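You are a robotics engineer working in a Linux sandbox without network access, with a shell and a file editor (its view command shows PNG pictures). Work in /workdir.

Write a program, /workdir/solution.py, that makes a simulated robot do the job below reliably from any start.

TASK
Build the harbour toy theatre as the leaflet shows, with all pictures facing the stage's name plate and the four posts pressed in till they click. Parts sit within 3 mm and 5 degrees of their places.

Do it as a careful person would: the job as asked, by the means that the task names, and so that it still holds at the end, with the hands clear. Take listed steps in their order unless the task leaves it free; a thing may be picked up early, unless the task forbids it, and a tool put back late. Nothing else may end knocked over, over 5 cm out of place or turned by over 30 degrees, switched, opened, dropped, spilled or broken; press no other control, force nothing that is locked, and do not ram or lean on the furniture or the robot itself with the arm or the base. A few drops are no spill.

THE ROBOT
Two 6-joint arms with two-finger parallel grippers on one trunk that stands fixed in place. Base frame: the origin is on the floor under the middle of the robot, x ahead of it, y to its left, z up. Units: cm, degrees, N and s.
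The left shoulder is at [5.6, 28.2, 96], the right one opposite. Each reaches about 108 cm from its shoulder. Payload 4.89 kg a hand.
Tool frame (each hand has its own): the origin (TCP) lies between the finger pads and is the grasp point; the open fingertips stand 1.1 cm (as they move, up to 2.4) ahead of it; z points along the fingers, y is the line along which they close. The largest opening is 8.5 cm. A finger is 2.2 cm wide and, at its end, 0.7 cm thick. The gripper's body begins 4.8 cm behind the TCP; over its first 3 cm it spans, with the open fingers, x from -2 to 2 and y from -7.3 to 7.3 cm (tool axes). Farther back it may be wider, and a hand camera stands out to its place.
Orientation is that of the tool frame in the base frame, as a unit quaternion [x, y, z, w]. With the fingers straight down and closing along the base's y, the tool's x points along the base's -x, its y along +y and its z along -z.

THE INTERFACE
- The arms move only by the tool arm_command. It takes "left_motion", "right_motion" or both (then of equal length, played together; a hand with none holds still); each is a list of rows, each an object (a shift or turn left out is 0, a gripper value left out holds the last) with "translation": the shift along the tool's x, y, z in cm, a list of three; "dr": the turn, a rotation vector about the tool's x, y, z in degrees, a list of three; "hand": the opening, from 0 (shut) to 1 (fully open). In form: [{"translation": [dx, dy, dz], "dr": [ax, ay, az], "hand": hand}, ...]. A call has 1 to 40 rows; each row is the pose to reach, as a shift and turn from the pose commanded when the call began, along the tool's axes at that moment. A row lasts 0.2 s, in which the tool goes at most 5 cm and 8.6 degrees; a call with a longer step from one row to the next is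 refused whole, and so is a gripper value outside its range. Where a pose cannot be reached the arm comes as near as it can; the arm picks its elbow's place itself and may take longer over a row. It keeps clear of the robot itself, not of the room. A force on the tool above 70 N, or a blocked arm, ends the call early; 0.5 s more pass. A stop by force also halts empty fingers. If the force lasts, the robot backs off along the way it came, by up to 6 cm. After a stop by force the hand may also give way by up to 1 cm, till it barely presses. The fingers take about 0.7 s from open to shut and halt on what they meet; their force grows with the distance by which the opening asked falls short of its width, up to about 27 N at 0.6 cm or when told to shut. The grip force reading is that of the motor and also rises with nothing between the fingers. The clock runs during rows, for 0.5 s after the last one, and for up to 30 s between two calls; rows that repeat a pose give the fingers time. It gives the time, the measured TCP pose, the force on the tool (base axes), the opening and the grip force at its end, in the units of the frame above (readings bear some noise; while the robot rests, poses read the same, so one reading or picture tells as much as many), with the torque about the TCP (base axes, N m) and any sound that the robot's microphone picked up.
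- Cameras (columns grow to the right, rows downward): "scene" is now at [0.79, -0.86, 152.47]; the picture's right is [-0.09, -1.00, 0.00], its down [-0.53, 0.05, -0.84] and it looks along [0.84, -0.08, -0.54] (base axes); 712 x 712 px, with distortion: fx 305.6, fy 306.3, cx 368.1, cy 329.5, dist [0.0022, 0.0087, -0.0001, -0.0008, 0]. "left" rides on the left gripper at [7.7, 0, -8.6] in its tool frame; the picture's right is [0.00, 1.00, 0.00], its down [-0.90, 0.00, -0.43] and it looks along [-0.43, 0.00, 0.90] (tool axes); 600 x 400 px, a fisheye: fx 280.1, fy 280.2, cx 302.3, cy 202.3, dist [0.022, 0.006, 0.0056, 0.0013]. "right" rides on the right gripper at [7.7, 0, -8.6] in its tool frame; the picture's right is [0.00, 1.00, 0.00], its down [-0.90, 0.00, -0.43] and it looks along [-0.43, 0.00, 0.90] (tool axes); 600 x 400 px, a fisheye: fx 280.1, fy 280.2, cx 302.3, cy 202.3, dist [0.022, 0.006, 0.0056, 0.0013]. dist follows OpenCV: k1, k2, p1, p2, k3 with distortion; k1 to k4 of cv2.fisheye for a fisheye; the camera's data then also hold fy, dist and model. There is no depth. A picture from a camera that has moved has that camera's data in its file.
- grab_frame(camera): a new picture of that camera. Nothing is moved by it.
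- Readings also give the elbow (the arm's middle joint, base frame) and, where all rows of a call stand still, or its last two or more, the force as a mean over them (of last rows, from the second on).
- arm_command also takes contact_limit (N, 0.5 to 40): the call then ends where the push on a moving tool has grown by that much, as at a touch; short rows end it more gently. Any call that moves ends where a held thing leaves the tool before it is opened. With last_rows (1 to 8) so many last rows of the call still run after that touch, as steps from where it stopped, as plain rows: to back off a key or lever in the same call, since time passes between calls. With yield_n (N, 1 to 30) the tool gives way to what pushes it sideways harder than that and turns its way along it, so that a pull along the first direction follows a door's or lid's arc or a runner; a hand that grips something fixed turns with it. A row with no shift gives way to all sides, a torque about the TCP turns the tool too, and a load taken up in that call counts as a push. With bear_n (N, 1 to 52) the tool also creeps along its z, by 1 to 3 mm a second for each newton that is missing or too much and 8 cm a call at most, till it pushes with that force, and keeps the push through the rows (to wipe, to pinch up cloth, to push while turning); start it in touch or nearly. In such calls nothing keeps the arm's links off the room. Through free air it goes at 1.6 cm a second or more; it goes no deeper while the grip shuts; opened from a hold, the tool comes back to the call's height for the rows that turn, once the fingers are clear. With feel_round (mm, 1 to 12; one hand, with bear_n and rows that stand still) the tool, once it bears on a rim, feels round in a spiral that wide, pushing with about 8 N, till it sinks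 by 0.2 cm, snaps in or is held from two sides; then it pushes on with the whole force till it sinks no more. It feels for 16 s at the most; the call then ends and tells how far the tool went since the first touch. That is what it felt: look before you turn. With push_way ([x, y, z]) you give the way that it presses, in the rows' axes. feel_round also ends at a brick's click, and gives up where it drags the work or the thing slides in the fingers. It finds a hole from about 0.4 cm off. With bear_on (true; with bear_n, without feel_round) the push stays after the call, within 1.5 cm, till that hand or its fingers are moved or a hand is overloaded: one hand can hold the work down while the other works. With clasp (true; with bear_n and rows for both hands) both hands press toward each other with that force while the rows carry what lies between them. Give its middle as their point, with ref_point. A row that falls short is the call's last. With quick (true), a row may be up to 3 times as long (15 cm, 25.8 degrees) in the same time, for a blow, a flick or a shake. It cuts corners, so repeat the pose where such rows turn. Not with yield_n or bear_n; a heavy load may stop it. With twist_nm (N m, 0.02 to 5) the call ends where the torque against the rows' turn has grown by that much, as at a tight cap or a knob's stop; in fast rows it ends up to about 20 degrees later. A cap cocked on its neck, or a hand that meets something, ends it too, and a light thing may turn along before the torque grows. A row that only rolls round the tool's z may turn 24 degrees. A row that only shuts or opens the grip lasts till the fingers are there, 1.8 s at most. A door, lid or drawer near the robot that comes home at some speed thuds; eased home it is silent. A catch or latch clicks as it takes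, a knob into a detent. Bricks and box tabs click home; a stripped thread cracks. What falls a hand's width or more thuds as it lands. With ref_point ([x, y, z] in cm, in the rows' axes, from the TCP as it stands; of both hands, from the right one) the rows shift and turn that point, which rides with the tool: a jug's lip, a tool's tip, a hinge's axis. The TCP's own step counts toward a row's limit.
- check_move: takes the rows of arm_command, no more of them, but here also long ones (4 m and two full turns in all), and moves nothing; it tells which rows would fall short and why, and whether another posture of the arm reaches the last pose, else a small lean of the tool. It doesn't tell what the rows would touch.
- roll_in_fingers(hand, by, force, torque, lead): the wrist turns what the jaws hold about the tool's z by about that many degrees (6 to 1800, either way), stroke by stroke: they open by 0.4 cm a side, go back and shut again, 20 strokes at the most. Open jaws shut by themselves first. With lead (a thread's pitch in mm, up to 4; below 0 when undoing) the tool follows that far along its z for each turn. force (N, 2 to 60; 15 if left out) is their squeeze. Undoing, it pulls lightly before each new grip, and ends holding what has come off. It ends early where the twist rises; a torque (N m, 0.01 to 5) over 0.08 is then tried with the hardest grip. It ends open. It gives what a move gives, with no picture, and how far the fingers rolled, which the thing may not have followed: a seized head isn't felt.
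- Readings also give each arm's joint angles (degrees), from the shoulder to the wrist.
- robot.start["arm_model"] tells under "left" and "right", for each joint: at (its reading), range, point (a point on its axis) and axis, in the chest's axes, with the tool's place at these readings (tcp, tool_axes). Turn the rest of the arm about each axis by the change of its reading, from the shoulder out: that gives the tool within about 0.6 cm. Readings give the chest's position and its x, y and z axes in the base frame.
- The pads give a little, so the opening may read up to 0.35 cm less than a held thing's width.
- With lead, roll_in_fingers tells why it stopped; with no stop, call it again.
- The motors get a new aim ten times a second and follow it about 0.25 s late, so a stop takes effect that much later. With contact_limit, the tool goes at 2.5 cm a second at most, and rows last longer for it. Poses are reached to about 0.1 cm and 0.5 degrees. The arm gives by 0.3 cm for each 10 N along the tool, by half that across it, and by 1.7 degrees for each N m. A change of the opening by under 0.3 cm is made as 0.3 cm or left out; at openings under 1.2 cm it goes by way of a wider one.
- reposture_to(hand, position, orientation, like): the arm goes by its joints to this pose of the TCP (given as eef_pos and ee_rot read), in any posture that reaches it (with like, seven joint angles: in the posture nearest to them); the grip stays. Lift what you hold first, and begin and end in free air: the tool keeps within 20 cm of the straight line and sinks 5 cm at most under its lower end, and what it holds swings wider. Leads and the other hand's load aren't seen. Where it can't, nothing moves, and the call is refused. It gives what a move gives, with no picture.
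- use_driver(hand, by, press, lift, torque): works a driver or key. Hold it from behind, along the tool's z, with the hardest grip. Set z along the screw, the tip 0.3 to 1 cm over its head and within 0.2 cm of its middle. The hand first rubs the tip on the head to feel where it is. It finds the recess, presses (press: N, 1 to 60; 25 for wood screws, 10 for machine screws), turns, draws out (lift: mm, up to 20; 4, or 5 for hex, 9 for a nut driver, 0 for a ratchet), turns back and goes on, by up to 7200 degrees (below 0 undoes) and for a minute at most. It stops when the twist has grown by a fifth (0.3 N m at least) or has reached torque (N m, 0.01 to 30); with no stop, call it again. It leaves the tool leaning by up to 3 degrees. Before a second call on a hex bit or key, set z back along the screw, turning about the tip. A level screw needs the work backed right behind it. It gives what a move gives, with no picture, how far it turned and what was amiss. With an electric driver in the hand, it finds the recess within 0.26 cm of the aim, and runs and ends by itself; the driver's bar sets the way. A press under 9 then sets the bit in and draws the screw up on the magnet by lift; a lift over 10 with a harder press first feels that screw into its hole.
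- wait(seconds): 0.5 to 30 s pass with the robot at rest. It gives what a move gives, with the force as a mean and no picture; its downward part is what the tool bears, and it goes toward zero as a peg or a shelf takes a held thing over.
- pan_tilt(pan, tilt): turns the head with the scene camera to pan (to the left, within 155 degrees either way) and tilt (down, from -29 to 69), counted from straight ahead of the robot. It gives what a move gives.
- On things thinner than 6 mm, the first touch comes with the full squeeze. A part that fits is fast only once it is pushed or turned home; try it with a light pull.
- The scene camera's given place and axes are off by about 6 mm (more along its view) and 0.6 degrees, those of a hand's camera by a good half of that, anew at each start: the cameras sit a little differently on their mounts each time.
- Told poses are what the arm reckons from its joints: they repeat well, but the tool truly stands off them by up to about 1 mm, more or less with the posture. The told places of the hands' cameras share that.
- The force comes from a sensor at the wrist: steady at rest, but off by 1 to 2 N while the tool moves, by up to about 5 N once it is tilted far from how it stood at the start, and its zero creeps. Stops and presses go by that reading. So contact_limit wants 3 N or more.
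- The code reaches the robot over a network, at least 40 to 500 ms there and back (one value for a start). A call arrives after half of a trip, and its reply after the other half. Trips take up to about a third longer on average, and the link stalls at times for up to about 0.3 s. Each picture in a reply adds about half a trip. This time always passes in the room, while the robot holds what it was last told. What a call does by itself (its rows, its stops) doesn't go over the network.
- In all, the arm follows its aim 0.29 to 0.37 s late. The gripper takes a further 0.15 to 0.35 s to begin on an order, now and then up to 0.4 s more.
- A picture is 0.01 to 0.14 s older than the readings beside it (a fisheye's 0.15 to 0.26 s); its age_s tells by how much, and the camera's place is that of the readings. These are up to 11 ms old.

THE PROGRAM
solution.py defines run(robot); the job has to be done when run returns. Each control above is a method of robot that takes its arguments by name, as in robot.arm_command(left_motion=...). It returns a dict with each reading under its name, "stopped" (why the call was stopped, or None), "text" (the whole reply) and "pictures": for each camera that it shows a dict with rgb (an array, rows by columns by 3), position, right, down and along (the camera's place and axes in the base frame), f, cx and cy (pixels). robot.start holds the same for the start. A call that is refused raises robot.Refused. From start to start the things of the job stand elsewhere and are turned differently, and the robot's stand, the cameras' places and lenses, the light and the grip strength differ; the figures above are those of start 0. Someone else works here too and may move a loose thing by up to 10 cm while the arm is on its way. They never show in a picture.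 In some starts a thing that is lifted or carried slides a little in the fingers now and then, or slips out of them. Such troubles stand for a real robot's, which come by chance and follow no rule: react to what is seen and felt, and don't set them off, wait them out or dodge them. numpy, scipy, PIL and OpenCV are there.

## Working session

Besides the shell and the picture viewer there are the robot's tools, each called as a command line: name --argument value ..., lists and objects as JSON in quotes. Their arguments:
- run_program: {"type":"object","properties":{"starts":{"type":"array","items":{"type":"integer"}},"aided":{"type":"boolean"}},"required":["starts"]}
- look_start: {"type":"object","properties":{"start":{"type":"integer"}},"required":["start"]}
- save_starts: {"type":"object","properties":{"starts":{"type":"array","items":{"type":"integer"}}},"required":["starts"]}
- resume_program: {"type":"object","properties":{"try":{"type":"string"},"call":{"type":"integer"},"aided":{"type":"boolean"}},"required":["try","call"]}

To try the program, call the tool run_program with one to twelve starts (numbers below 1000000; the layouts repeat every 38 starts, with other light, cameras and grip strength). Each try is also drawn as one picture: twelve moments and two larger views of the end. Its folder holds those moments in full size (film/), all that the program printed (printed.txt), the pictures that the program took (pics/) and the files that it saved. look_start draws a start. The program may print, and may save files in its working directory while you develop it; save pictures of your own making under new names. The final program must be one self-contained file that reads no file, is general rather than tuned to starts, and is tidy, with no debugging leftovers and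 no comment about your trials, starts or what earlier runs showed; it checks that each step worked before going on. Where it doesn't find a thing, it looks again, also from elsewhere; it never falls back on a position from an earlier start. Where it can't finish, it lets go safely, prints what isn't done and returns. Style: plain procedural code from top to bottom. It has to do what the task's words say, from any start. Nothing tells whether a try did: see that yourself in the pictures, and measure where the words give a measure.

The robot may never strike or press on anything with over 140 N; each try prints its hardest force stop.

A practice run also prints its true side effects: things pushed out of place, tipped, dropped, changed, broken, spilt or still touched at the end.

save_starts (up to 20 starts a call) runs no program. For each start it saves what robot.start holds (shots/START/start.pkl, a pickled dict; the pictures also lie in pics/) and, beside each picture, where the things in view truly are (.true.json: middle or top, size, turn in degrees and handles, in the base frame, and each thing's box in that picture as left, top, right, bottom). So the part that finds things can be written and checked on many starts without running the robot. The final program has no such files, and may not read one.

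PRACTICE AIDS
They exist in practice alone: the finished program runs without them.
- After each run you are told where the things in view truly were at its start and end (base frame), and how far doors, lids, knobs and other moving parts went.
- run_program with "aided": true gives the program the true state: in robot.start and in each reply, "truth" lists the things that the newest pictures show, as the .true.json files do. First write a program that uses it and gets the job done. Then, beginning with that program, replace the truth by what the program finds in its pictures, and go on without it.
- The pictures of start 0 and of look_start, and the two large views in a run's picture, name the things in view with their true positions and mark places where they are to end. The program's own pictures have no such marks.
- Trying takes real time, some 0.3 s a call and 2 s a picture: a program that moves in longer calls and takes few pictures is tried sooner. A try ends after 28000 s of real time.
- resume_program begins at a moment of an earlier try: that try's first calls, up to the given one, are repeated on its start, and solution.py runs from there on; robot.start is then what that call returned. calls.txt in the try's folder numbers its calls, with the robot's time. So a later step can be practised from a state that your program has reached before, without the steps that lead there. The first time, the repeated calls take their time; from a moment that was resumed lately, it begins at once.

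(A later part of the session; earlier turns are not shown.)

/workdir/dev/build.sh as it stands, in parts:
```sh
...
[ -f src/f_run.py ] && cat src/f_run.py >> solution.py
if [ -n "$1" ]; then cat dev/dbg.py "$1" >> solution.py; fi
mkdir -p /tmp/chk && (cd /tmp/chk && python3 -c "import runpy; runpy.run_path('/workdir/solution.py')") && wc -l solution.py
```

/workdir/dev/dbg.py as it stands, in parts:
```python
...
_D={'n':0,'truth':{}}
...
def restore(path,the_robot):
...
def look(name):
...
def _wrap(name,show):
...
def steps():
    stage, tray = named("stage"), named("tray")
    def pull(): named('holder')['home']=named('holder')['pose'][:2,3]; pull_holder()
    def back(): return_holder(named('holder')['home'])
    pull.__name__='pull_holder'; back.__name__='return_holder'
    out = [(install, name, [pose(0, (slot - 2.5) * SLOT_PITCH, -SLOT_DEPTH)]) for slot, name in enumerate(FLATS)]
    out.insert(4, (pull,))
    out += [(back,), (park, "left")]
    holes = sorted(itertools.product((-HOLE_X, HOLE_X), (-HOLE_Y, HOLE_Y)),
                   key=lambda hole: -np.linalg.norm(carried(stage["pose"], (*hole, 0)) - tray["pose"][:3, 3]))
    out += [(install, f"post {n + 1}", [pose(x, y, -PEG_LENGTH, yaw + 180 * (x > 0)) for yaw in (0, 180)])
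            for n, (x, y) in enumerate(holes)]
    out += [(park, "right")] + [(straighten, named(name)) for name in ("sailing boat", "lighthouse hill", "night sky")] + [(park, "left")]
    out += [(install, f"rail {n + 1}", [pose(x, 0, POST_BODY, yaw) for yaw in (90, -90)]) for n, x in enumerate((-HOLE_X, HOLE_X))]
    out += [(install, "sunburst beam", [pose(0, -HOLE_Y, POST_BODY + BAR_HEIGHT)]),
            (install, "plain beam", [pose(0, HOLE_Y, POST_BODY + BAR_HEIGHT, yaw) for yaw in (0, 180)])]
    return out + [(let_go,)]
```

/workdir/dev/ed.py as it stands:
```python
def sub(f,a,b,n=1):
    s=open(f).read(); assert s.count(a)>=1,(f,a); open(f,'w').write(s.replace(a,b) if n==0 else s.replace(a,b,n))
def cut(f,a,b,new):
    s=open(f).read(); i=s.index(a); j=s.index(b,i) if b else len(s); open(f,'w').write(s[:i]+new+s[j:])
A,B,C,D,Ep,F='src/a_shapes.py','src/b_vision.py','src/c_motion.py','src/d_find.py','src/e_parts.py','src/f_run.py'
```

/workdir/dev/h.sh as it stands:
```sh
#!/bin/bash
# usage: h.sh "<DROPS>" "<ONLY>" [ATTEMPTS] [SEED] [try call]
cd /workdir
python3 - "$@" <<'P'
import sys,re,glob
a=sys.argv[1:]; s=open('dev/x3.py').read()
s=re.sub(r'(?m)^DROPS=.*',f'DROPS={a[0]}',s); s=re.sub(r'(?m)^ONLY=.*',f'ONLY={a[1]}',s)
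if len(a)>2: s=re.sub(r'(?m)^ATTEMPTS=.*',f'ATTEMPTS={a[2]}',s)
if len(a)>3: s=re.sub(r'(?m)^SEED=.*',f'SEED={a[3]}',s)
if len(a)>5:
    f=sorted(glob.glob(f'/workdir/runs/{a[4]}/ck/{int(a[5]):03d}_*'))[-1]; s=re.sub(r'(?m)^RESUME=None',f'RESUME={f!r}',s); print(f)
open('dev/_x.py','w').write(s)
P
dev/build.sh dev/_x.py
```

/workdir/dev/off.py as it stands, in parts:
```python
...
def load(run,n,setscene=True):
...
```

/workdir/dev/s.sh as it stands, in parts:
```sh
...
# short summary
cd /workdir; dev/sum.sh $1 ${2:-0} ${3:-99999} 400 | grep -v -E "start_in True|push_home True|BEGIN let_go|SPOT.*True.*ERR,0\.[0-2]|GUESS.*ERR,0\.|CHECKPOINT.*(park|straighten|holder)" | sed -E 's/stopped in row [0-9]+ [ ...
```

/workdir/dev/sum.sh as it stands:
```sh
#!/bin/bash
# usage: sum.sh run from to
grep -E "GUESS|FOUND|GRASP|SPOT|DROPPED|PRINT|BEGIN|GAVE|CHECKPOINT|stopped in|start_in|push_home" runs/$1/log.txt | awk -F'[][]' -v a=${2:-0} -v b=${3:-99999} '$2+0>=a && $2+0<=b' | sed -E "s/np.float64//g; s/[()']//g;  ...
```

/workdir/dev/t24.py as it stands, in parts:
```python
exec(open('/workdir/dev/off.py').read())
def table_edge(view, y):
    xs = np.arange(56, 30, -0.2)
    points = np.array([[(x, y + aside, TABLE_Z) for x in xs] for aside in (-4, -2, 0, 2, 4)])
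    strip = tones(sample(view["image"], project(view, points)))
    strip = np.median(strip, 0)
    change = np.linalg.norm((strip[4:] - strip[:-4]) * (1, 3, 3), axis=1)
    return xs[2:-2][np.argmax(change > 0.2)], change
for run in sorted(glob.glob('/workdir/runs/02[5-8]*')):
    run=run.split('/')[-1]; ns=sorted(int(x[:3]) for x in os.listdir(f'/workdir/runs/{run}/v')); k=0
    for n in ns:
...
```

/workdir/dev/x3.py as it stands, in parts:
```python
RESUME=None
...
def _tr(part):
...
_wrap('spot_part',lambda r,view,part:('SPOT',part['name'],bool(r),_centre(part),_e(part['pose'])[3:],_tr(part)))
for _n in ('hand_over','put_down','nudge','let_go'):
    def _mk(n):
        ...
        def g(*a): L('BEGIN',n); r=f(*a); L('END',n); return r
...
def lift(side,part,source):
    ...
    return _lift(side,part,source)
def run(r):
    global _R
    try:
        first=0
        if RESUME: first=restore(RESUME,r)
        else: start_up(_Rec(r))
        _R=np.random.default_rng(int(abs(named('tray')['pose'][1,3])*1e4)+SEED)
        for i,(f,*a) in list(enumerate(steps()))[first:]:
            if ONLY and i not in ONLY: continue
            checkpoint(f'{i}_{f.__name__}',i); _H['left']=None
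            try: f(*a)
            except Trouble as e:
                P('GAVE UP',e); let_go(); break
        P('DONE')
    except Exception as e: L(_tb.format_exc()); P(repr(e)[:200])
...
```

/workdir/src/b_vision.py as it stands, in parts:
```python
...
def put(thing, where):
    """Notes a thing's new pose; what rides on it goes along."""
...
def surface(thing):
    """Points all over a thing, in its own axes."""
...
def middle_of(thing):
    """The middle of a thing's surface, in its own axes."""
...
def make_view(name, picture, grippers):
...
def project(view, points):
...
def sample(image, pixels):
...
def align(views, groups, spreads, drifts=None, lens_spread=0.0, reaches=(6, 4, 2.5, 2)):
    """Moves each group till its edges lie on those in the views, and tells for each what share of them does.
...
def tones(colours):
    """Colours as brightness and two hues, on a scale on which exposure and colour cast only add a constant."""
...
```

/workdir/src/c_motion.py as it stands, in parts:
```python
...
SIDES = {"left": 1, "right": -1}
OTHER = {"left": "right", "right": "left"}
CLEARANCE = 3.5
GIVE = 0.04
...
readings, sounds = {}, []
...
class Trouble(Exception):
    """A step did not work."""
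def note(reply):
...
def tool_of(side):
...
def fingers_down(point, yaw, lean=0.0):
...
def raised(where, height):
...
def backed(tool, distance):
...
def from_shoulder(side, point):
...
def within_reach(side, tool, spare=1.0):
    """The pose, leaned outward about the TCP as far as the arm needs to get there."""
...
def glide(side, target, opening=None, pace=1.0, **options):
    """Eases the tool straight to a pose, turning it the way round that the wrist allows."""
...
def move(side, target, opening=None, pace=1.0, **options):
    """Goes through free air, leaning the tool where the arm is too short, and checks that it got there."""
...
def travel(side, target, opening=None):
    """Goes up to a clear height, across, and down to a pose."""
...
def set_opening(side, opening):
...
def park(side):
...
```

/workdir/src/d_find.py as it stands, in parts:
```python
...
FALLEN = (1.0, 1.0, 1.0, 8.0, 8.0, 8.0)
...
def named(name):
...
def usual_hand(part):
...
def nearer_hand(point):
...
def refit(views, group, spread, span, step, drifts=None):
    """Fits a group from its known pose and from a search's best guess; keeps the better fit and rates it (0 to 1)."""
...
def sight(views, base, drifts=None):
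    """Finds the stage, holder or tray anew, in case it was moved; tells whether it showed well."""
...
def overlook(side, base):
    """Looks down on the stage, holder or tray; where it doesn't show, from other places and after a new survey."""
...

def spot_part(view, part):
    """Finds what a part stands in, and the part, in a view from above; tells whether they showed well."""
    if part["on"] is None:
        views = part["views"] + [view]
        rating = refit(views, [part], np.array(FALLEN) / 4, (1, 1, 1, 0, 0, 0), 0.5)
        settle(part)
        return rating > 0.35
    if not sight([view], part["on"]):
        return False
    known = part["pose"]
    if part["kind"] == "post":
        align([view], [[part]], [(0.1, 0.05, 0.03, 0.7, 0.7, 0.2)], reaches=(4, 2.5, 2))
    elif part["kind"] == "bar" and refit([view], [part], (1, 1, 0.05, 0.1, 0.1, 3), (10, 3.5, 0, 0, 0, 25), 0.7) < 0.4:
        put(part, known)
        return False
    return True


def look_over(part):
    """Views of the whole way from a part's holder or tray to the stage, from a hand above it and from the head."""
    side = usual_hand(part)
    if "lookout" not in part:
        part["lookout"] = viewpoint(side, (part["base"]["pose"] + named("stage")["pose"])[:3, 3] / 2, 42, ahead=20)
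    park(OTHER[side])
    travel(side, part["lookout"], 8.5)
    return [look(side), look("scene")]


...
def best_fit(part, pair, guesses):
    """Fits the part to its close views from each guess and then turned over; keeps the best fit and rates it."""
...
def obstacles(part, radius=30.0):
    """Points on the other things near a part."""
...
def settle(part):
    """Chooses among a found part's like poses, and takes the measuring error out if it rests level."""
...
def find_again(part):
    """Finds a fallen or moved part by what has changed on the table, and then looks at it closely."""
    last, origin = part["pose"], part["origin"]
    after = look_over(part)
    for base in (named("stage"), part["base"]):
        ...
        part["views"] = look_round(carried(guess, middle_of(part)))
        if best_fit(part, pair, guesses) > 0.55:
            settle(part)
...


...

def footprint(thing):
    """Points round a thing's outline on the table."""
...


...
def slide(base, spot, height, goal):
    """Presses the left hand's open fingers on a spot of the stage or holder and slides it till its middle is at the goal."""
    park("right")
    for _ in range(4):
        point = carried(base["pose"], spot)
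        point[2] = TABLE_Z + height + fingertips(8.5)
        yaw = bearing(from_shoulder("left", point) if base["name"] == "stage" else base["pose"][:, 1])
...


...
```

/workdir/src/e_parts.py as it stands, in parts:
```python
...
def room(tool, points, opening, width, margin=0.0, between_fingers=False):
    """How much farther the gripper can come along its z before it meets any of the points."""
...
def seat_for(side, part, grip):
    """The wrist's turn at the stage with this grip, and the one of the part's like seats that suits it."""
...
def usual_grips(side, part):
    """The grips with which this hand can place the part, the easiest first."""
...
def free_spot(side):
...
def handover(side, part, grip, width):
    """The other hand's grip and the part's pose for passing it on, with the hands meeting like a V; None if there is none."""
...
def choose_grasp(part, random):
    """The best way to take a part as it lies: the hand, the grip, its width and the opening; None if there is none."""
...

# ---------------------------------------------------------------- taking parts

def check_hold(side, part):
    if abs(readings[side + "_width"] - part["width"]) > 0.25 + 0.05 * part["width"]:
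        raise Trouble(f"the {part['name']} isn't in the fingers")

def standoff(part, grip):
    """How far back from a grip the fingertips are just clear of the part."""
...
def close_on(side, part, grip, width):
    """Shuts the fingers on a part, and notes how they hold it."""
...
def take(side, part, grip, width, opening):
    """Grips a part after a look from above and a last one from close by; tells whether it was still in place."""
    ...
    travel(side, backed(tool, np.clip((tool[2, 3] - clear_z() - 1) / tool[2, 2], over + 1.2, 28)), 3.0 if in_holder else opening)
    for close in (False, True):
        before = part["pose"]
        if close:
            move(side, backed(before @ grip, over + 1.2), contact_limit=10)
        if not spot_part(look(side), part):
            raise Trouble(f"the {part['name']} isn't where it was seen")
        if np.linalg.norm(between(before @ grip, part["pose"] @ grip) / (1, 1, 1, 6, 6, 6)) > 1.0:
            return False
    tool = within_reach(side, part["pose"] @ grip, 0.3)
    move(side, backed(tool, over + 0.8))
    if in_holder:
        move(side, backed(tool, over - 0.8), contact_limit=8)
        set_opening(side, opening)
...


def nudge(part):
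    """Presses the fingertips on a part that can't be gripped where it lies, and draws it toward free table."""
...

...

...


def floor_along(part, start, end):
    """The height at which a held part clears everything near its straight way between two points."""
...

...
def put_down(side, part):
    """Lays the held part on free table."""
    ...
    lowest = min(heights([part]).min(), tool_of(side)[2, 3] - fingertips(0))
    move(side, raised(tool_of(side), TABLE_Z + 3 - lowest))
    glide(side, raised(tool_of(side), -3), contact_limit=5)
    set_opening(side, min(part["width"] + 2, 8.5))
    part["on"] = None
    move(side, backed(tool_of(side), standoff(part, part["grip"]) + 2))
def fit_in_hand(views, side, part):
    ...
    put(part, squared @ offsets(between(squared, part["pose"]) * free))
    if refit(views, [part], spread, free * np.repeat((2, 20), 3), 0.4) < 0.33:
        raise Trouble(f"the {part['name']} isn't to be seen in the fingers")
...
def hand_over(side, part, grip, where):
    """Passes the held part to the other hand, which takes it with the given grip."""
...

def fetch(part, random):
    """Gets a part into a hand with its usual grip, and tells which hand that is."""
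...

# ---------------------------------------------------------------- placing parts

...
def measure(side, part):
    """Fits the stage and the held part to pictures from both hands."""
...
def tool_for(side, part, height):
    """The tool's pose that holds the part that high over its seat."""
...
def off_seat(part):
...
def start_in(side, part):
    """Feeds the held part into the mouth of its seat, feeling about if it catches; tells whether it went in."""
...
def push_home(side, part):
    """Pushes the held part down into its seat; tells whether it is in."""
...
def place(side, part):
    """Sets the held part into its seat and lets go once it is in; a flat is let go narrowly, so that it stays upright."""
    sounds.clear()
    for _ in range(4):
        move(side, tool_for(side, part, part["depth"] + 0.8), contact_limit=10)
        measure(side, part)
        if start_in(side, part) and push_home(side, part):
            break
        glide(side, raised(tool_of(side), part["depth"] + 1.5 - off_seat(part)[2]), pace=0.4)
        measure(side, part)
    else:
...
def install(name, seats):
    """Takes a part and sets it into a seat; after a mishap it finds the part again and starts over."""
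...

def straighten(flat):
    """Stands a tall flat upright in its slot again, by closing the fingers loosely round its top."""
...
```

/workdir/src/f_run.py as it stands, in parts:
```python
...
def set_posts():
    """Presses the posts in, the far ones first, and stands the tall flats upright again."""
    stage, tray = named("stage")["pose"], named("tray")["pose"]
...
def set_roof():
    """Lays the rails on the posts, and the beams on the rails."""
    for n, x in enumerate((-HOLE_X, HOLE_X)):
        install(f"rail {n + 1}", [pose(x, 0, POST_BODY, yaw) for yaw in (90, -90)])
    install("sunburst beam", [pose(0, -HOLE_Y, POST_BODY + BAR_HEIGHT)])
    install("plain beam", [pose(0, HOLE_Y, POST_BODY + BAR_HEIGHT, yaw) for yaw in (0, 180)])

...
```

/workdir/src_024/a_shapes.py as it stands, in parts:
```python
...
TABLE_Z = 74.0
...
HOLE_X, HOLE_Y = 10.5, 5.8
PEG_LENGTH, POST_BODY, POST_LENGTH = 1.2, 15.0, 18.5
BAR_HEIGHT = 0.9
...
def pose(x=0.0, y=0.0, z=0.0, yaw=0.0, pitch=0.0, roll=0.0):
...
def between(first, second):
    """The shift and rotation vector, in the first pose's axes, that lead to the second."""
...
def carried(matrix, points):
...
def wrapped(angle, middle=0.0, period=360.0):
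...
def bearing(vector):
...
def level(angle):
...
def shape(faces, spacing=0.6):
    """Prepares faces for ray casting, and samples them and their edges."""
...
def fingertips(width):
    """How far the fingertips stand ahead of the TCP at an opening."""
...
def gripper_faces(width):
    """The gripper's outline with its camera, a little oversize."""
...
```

```bash
cd /workdir && python3 - <<'E'
exec(open('/workdir/dev/ed.py').read())
sub(C,'CLEARANCE = 3.5','CLEARANCE = 4.5')
sub(Ep,'free * np.repeat((2, 20), 3), 0.4)','free * np.r_[2.5 + 2.5 * np.abs(part["grip"][:3, 2]), 24, 24, 24], 0.45)')
# place: a touch on the way down only costs a try
sub(Ep,'''        move(side, tool_for(side, part, part["depth"] + 0.8), contact_limit=10)
        measure(side, part)
        if start_in(side, part) and push_home(side, part):
            break
        glide(side, raised(tool_of(side), part["depth"] + 1.5 - off_seat(part)[2]), pace=0.4)
''','''        touched = glide(side, tool_for(side, part, part["depth"] + 0.8), contact_limit=8)["stopped"]
        measure(side, part)
        if not touched and start_in(side, part) and push_home(side, part):
            break
        glide(side, raised(tool_of(side), max(part["depth"] + 1.5 - off_seat(part)[2], 1.5)), pace=0.4)
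''')
sub(Ep,'''    sounds.clear()
    for _ in range(4):''','''    sounds.clear()
    for _ in range(5):''')
sub(Ep,'''    move(side, raised(tool_of(side), TABLE_Z + 3 - lowest))
    glide(side, raised(tool_of(side), -3), contact_limit=5)
    set_opening(side, min(part["width"] + 2, 8.5))
''','''    move(side, raised(tool_of(side), TABLE_Z + CLEARANCE - lowest))
    glide(side, raised(tool_of(side), -CLEARANCE), contact_limit=4)
    set_opening(side, min(part["width"] + 1, 8.5))
''')
# take: one weak look is no reason to stop
sub(Ep,'''    for close in (False, True):
        before = part["pose"]
''','''    seen = False
    for close in (False, True):
        before = part["pose"]
''')
sub(Ep,'''        if not spot_part(look(side), part):
            raise Trouble(f"the {part['name']} isn't where it was seen")
''','''        seen |= spot_part(look(side), part)
''')
sub(Ep,'''            return False
    tool = within_reach(side, part["pose"] @ grip, 0.3)
''','''            return False
    if not seen:
        raise Trouble("it isn't where it was seen")
    tool = within_reach(side, part["pose"] @ grip, 0.3)
''')
cut(D,'def spot_part(','def look_over(','''def spot_part(view, part):
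    """Finds what a part stands in, and the part, in a view from above; tells whether they showed well."""
    if part["on"] is not None and not sight([view], part["on"]):
        return False
    known, relit_view = part["pose"], {**view, "relit": True}
    if part["on"] is None:
        seen = refit(part["views"] + [relit_view], [part], np.array(FALLEN) / 4, (1, 1, 1, 0, 0, 0), 0.5) > 0.4
        settle(part)
    elif part["kind"] == "bar":
        seen = refit([relit_view], [part], (1, 1, 0.05, 0.1, 0.1, 3), (10, 3.5, 0, 0, 0, 25), 0.7) > 0.42
    else:
        seen = True
        if part["kind"] == "post":
            align([view], [[part]], [(0.1, 0.05, 0.03, 0.7, 0.7, 0.2)], reaches=(4, 2.5, 2))
    if not seen:
        put(part, known)
    return seen


''')
sub(D,'''        if best_fit(part, pair, guesses) > 0.55:''','''        if np.linalg.norm((guess - part["base"]["pose"])[:2, 3]) < 20:
            sight(list(part["views"]), part["base"])
        if best_fit(part, pair, guesses) > 0.6:''')
sub(D,'def footprint(','''def table_edge(view, y):
    """How far ahead the table begins, from where its colour ends in a view."""
    xs = np.arange(55, 30, -0.2)
    points = np.array([[(x, y + aside, TABLE_Z) for x in xs] for aside in range(-4, 5, 2)])
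    strip = np.median(tones(sample(view["image"], project(view, points))), 0)
    return xs[2:-2][np.argmax(np.linalg.norm((strip[4:] - strip[:-4]) * (1, 3, 3), axis=1) > 0.2)]


def footprint(''')
cut(Ep,'def nudge(part):','def floor_along(','''def hindrance(part, shifts):
    """For each shift of a lying part, how much it would run into other things, and how much room it would end with."""
    own, others = carried(part["pose"], surface(part))[::3], obstacles(part, 45)
    walls = KDTree(np.r_[others[others[:, 2] > own[:, 2].min() + 0.25, :2], [(0, 0)]])
    for shift in shifts:
        gaps = walls.query(own[:, :2] + np.linspace(0, 1, 12)[:, None, None] * shift[:2], distance_upper_bound=2.5)[0]
        crowded = (gaps < 0.45).mean(1)
        yield 100 * (crowded.max() - crowded[0]) + 3 * crowded[-1] - min(gaps[-1].min(), 2.5)


def drag(side, part, tool, opening, motion):
    """Presses the fingertips on a part from a pose that just touches it, and takes it along by a level motion."""
    park(OTHER[side])
    travel(side, backed(tool, 2), opening)
    glide(side, backed(tool, -1), contact_limit=5)
    glide(side, motion @ tool_of(side), pace=0.4, bear_n=9)
    put(part, motion @ part["pose"])
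    glide(side, raised(tool_of(side), 5))


def nudge(part):
    """Draws a part that can't be gripped where it lies a little way toward free table."""
    own, others = carried(part["pose"], surface(part)), obstacles(part)
    middle = carried(part["pose"], middle_of(part))
    side = nearer_hand(middle)
    shifts = np.array([length * level(angle) for length in (1.5, 4, 8) for angle in range(0, 360, 20)])
    costs = list(hindrance(part, shifts)) + 0.1 * np.linalg.norm((middle + shifts - free_spot(side))[:, :2], axis=1)
    lengthways = part["pose"][:, 2 if part["kind"] == "post" else 0]
    yaws = [wrapped(bearing(lengthways) + turn, bearing(from_shoulder(side, middle)), 180) for turn in (0, 90)]
    for point, yaw in itertools.product(sorted(own[::5], key=lambda point: np.linalg.norm((point - middle)[:2])), yaws):
        tool = within_reach(side, raised(fingers_down(point, yaw), 10))
        tool = backed(tool, -room(tool, own, 0, 0))
        if room(tool, others, 0, 0) > 0.3:
            return drag(side, part, tool, 0, pose(*shifts[costs.argmin()]))
    raise Trouble("it lies where the fingers can't get at it")


def take_at_edge(part):
    """Takes a flat too wide to pinch by its faces, with the right hand held level; tells whether it did.

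    Till a corner of it stands out over the table's near edge, it is only slid toward there.
    """
    y = free_spot("left")[1] + 3
    spot = np.array([table_edge(part["before"][1], y) + 3.2, y, TABLE_Z + 0.2])
    middle = carried(part["pose"], middle_of(part))
    heading = wrapped(bearing(part["pose"][:, 0]), EDGE_HEADING, 180)
    shift = (spot - middle) * (1, 1, 0)
    if abs(shift[0]) < 1.5 and abs(shift[1]) < 6 and abs(heading - EDGE_HEADING) < 12:
        tool = pose(*middle, heading + 90, 0, 90) @ pose(4.6, 0, -8.4)
        park("left")
        travel("right", backed(tool, 6), 3.0)
        move("right", tool, contact_limit=8)
        close_on("right", part, np.linalg.solve(part["pose"], tool), part["thickness"])
        move("right", raised(tool_of("right"), 20))
        return True
    if np.linalg.norm(shift) > 8 and (abs(part["pose"][2, 1]) < 0.998 or next(hindrance(part, [shift])) > 0.5):
        nudge(part)
    else:
        turn = EDGE_HEADING - heading
        tool = raised(fingers_down(middle, -turn), 0.2 + fingertips(8.5))
        drag("left", part, tool, 8.5, pose(*middle + shift, turn) @ pose(*-middle))
    return False


''')
sub(Ep,'# ---------------------------------------------------------------- taking parts\n','# ---------------------------------------------------------------- taking parts\n\nEDGE_HEADING = 50.0\n\n')
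cut(Ep,'def fetch(part, random):','# ---------------------------------------------------------------- placing','''def pick(part, random):
    """One go at picking a part up; tells the hand that has it, or None where the part has only been moved or seen anew."""
    source = part["on"]
    if source is not None and part["kind"] != "bar":
        side = usual_hand(part)
        grip = usual_grips(side, part)[0] if part["kind"] == "flat" else part["usual"]
        plan = side, grip, part["thickness"], 1.5 if part["kind"] == "flat" else 3.5
    else:
        plan = choose_grasp(part, random)
    if plan is not None:
        if not take(plan[0], part, *plan[1:]):
            return None
        lift(plan[0], part, source)
        return plan[0]
    if part["name"] != "night sky":
        nudge(part)
    elif take_at_edge(part):
        return "right"
    part["views"] = []
    return None


def fetch(part, random):
    """Gets a part into a hand with its usual grip, and tells which hand that is."""
    for _ in range(8):
        if part["on"] is None and not part["views"]:
            find_again(part)
        side = pick(part, random)
        if side is None:
            continue
        grip = part["grip"]
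        if grip[2, 2] < -0.999 and abs(grip[0, 3] - part["usual"][0, 3]) < 1e-3 and seat_for(side, part, grip)[0] < 158:
            return side
        passing = handover(side, part, grip, part["width"])
        if passing:
            hand_over(side, part, *passing)
            return OTHER[side]
        put_down(side, part)
        part["views"] = []
    raise Trouble("it can't be gripped")


''')
cut(Ep,'def straighten(flat):',None,'''def lean_of(view, flat):
    """By how many degrees a flat leans in its slot."""
    seat = flat["pose"]
    refit([{**view, "relit": True}], [flat], (0.05, 0.03, 0.02, 2, 0.05, 0.05), (0, 0, 0, 3.5, 0, 0), 0.15)
    lean = between(seat, flat["pose"])[3]
    put(flat, seat)
    return lean


def straighten(names):
    """Stands those of the tall flats upright that lean in their slots, by closing the fingers loosely round their tops."""
    park("right")
    for name in names:
        flat, aside = named(name), 0.0
        grip, height = usual_grips("left", flat)[0], flat["points"][:, 2].max()
        grip = backed(grip, standoff(flat, grip) - 1.2)
        for number in range(4):
            travel("left", backed(flat["pose"] @ grip, 12), 8.5)
            view = look("left")
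            if not sight([view], named("stage")):
                view = overlook("left", named("stage"))
            lean = lean_of(view, flat)
            if abs(lean) < 1.4:
                break
            aside += 0.07 * np.sign(lean) * (number > 0)
            tool = flat["pose"] @ pose(y=aside) @ grip
            move("left", backed(tool, 2.5), flat["thickness"] + 0.125 * height)
            if not glide("left", tool, contact_limit=5)["stopped"]:
                set_opening("left", flat["thickness"] + 0.35)
            move("left", backed(tool, 4), pace=0.5)
    park("left")


''')
sub(F,'''    park("right")
    for name in ("sailing boat", "lighthouse hill", "night sky"):
        straighten(named(name))
''','')
sub(F,'"""Presses the posts in, the far ones first, and stands the tall flats upright again."""','"""Presses the posts in, the far ones first."""')
sub(F,'''    install("sunburst beam", [pose(0, -HOLE_Y, POST_BODY + BAR_HEIGHT)])
''','''    straighten(["night sky", "lighthouse hill", "sailing boat"])
    install("sunburst beam", [pose(0, -HOLE_Y, POST_BODY + BAR_HEIGHT)])
    straighten(["night sky", "lighthouse hill"])
''')
sub(F,'"""Lays the rails on the posts, and the beams on the rails."""','"""Lays the rails on the posts and the beams on the rails, seeing to the flats before each beam covers them."""')
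cut('dev/dbg.py','''    out += [(park, "right")] + [(straighten''','    return out +','''    out += [(install, f"rail {n + 1}", [pose(x, 0, POST_BODY, yaw) for yaw in (90, -90)]) for n, x in enumerate((-HOLE_X, HOLE_X))]
    out += [(straighten,["night sky", "lighthouse hill", "sailing boat"]),(install, "sunburst beam", [pose(0, -HOLE_Y, POST_BODY + BAR_HEIGHT)]),
            (straighten,["night sky", "lighthouse hill"]),(install, "plain beam", [pose(0, HOLE_Y, POST_BODY + BAR_HEIGHT, yaw) for yaw in (0, 180)])]
''')
sub('dev/x3.py',"for _n in ('hand_over','put_down','nudge','let_go'):","_wrap('lean_of',lambda r,view,flat:('LEAN',flat['name'],round(float(r),1),_tr(flat)))\nfor _n in ('hand_over','put_down','nudge','let_go','take_at_edge'):")
sub('dev/sum.sh','GUESS|','LEAN|GUESS|')
sub('dev/x3.py',"        if RESUME: first=restore(RESUME,r)\n","""        if RESUME: first=restore(RESUME,r)
        if RESUME and LOST:
            note(r.start); lost(*LOST)
        elif RESUME: pass
""")
sub('dev/x3.py',"def run(r):","""LOST=None
def lost(name,n0,now):
    # resume in the middle of an install: the saved views stand in for the first look
    global look_over,fetch
    lo,fe=look_over,fetch; _D['n']=now
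    def first_look(part):
        global look_over
        look_over=lo; vs=[]
        for n in (n0,n0+1):
            D=_pk.load(open(RESUME.split('/ck/')[0]+f'/v/{n:03d}.pkl','rb')); g=[]
            for s in SIDES:
                t=pose(*D['readings'][s+'_eef_pos']); t[:3,:3]=Rotation.from_quat(D['readings'][s+'_ee_rot']).as_matrix()
                g.append({**shape(gripper_faces(8.5),10),'pose':t})
            vs.append({**make_view(D['name'],D['picture'],g),'n':n})
        return vs
    def first_fetch(part,random):
        global fetch
        fetch=fe; part['on']=None; raise Trouble('lost')
    look_over,fetch=first_look,first_fetch
def run(r):""")
E
ls runs/028_start85/ck | sed -n 5,8p; ls runs/028_start85/v | awk '$1>"243" && $1<"251"'; dev/h.sh "{}" "[6]" 3 0 028_start85 $(ls runs/028_start85/ck | grep _6_ | cut -c1-3)
```

```text
209_4_pull_holder.pkl
209_5_install.pkl
243_6_install.pkl
247.pkl
248.pkl
250.pkl
/workdir/runs/028_start85/ck/243_6_install.pkl
1961 solution.py
```

```bash
cd /workdir && wc -l src/*.py && cat dev/x3.py && cat dev/h.sh && cat dev/build.sh
```

```text
  254 src/a_shapes.py
  376 src/b_vision.py
  159 src/c_motion.py
  385 src/d_find.py
  537 src/e_parts.py
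   65 src/f_run.py
 1776 total
RESUME=None
# drop harness: lets chosen parts fall at a random moment of the carry
DROPS={'low wave':1,'post 1':1,'post 3':1,'rail 1':1,'sunburst beam':1,'plain beam':1}
STOP_AFTER=None
ONLY=None
_D['all']=1
ATTEMPTS=2
import warnings; warnings.simplefilter('ignore')
_wrap('refit',lambda r,views,group,*a:('REFIT',group[0]['name'],round(float(r),2),[v['n'] for v in views]))
_wrap('measure',lambda r,side,part:('MEAS',part['name'],'off',off_seat(part),'inhand',between(tool_of(side)@np.linalg.inv(part['grip']),part['pose'])))
for _n in ('start_in','push_home'): _wrap(_n,lambda r,side,part:(bool(r),part['name'],'off',off_seat(part),'F',readings[side+'_mean force']))
def _tr(part):
    t=_true(part); return t and (t['centre'],t['yaw'],t['tilt'],'ERR',round(float(np.linalg.norm(_centre(part)-t['centre'])),2))
_wrap('guess_poses',lambda r,part,after:('GUESS',part['name'],[v['n'] for v in part['before']+after],overlap(r[0],part,r[1])[:4],_centre({**part,'pose':r[1][0]}),_e(r[1][0])[3:],_tr({**part,'pose':r[1][0]})))
_wrap('best_fit',lambda r,part,pair,guesses:('FOUND',part['name'],[v['n'] for v in part['views']],round(float(r),2),overlap(pair,part,part['pose'][None]),_centre(part),_e(part['pose'])[3:],_tr(part)))
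_wrap('choose_grasp',lambda r,part,rnd:('GRASP',part['name'],r and (r[0],_e(r[1]),r[2:],'tool',_e(part['pose']@r[1]))))
_wrap('spot_part',lambda r,view,part:('SPOT',part['name'],bool(r),_centre(part),_e(part['pose'])[3:],_tr(part)))
_wrap('lean_of',lambda r,view,flat:('LEAN',flat['name'],round(float(r),1),_tr(flat)))
for _n in ('hand_over','put_down','nudge','let_go','take_at_edge'):
    def _mk(n):
        f=globals()[n]
        def g(*a): L('BEGIN',n); r=f(*a); L('END',n); return r
        globals()[n]=g
    _mk(_n)
_print=print
def print(*a,**k):
    if 'file' in k or str(a[0]).startswith('['): return _print(*a,**k)
    L('PRINT',*a); _print(str(a[0])[17:70])
_H={'left':None,'done':{}}
_command=command
def command(side,poses,opening=None,**o):
    held=load_of(hands[side])
    if held and _H['left'] is not None and opening is None and not o:
        pts=np.array([tool_of(side)[:3,3]]+[p[:3,3] for p in poses]); d=np.cumsum(np.linalg.norm(np.diff(pts,axis=0),axis=1))
        if d[-1]>_H['left']:
            k=int(np.searchsorted(d,_H['left'])); _H['left']=None; part=held[0]; _H['done'][part['name']]=_H['done'].get(part['name'],0)+1
            ps=(list(poses)+[poses[-1]]*3)[:k+4]; st=[between(tool_of(side),p) for p in ps]
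            rows=[{'translation':s[:3].tolist(),'dr':s[3:].tolist()} for s in st]; rows[max(k-1,0)]['hand']=min((part['width']+.8)/8.5,1)
            note(robot.arm_command(**{side+'_motion':rows})); L('DROPPED',part['name'],tool_of(side)[:3,3])
            _command(side,[tool_of(side)]*4,0); readings['stopped']='the held thing left the tool'
            return readings
        _H['left']-=d[-1]
    return _command(side,poses,opening,**o)
_lift=lift
def lift(side,part,source):
    n=DROPS.get(part['name'],DROPS.get(part['name'].split()[0],DROPS.get('*',0)))
    if _H['done'].get(part['name'],0)<n:
        d=np.linalg.norm((named('stage')['pose']-part['pose'])[:2,3])
        _H['left']=_R.uniform(4,14+d*.6); L('ARMED',part['name'],round(_H['left'],1))
    return _lift(side,part,source)
LOST=None
def lost(name,n0,now):
    # resume in the middle of an install: the saved views stand in for the first look
    global look_over,fetch
    lo,fe=look_over,fetch; _D['n']=now
    def first_look(part):
        global look_over
        look_over=lo; vs=[]
        for n in (n0,n0+1):
            D=_pk.load(open(RESUME.split('/ck/')[0]+f'/v/{n:03d}.pkl','rb')); g=[]
            for s in SIDES:
                t=pose(*D['readings'][s+'_eef_pos']); t[:3,:3]=Rotation.from_quat(D['readings'][s+'_ee_rot']).as_matrix()
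                g.append({**shape(gripper_faces(8.5),10),'pose':t})
            vs.append({**make_view(D['name'],D['picture'],g),'n':n})
        return vs
    def first_fetch(part,random):
        global fetch
        fetch=fe; part['on']=None; raise Trouble('lost')
    look_over,fetch=first_look,first_fetch
def run(r):
    global _R
    try:
        first=0
        if RESUME: first=restore(RESUME,r)
        if RESUME and LOST:
            note(r.start); lost(*LOST)
        elif RESUME: pass
        else: start_up(_Rec(r))
        _R=np.random.default_rng(int(abs(named('tray')['pose'][1,3])*1e4)+SEED)
        for i,(f,*a) in list(enumerate(steps()))[first:]:
            if ONLY and i not in ONLY: continue
            checkpoint(f'{i}_{f.__name__}',i); _H['left']=None
            try: f(*a)
            except Trouble as e:
                P('GAVE UP',e); let_go(); break
        P('DONE')
    except Exception as e: L(_tb.format_exc()); P(repr(e)[:200])
SEED=0
#!/bin/bash
# usage: h.sh "<DROPS>" "<ONLY>" [ATTEMPTS] [SEED] [try call]
cd /workdir
python3 - "$@" <<'P'
import sys,re,glob
a=sys.argv[1:]; s=open('dev/x3.py').read()
s=re.sub(r'(?m)^DROPS=.*',f'DROPS={a[0]}',s); s=re.sub(r'(?m)^ONLY=.*',f'ONLY={a[1]}',s)
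if len(a)>2: s=re.sub(r'(?m)^ATTEMPTS=.*',f'ATTEMPTS={a[2]}',s)
if len(a)>3: s=re.sub(r'(?m)^SEED=.*',f'SEED={a[3]}',s)
if len(a)>5:
    f=sorted(glob.glob(f'/workdir/runs/{a[4]}/ck/{int(a[5]):03d}_*'))[-1]; s=re.sub(r'(?m)^RESUME=None',f'RESUME={f!r}',s); print(f)
open('dev/_x.py','w').write(s)
P
dev/build.sh dev/_x.py
#!/bin/bash
cd /workdir
cat src/a_shapes.py src/b_vision.py src/c_motion.py src/d_find.py src/e_parts.py > solution.py
[ -f src/f_run.py ] && cat src/f_run.py >> solution.py
if [ -n "$1" ]; then cat dev/dbg.py "$1" >> solution.py; fi
mkdir -p /tmp/chk && (cd /tmp/chk && python3 -c "import runpy; runpy.run_path('/workdir/solution.py')") && wc -l solution.py
```

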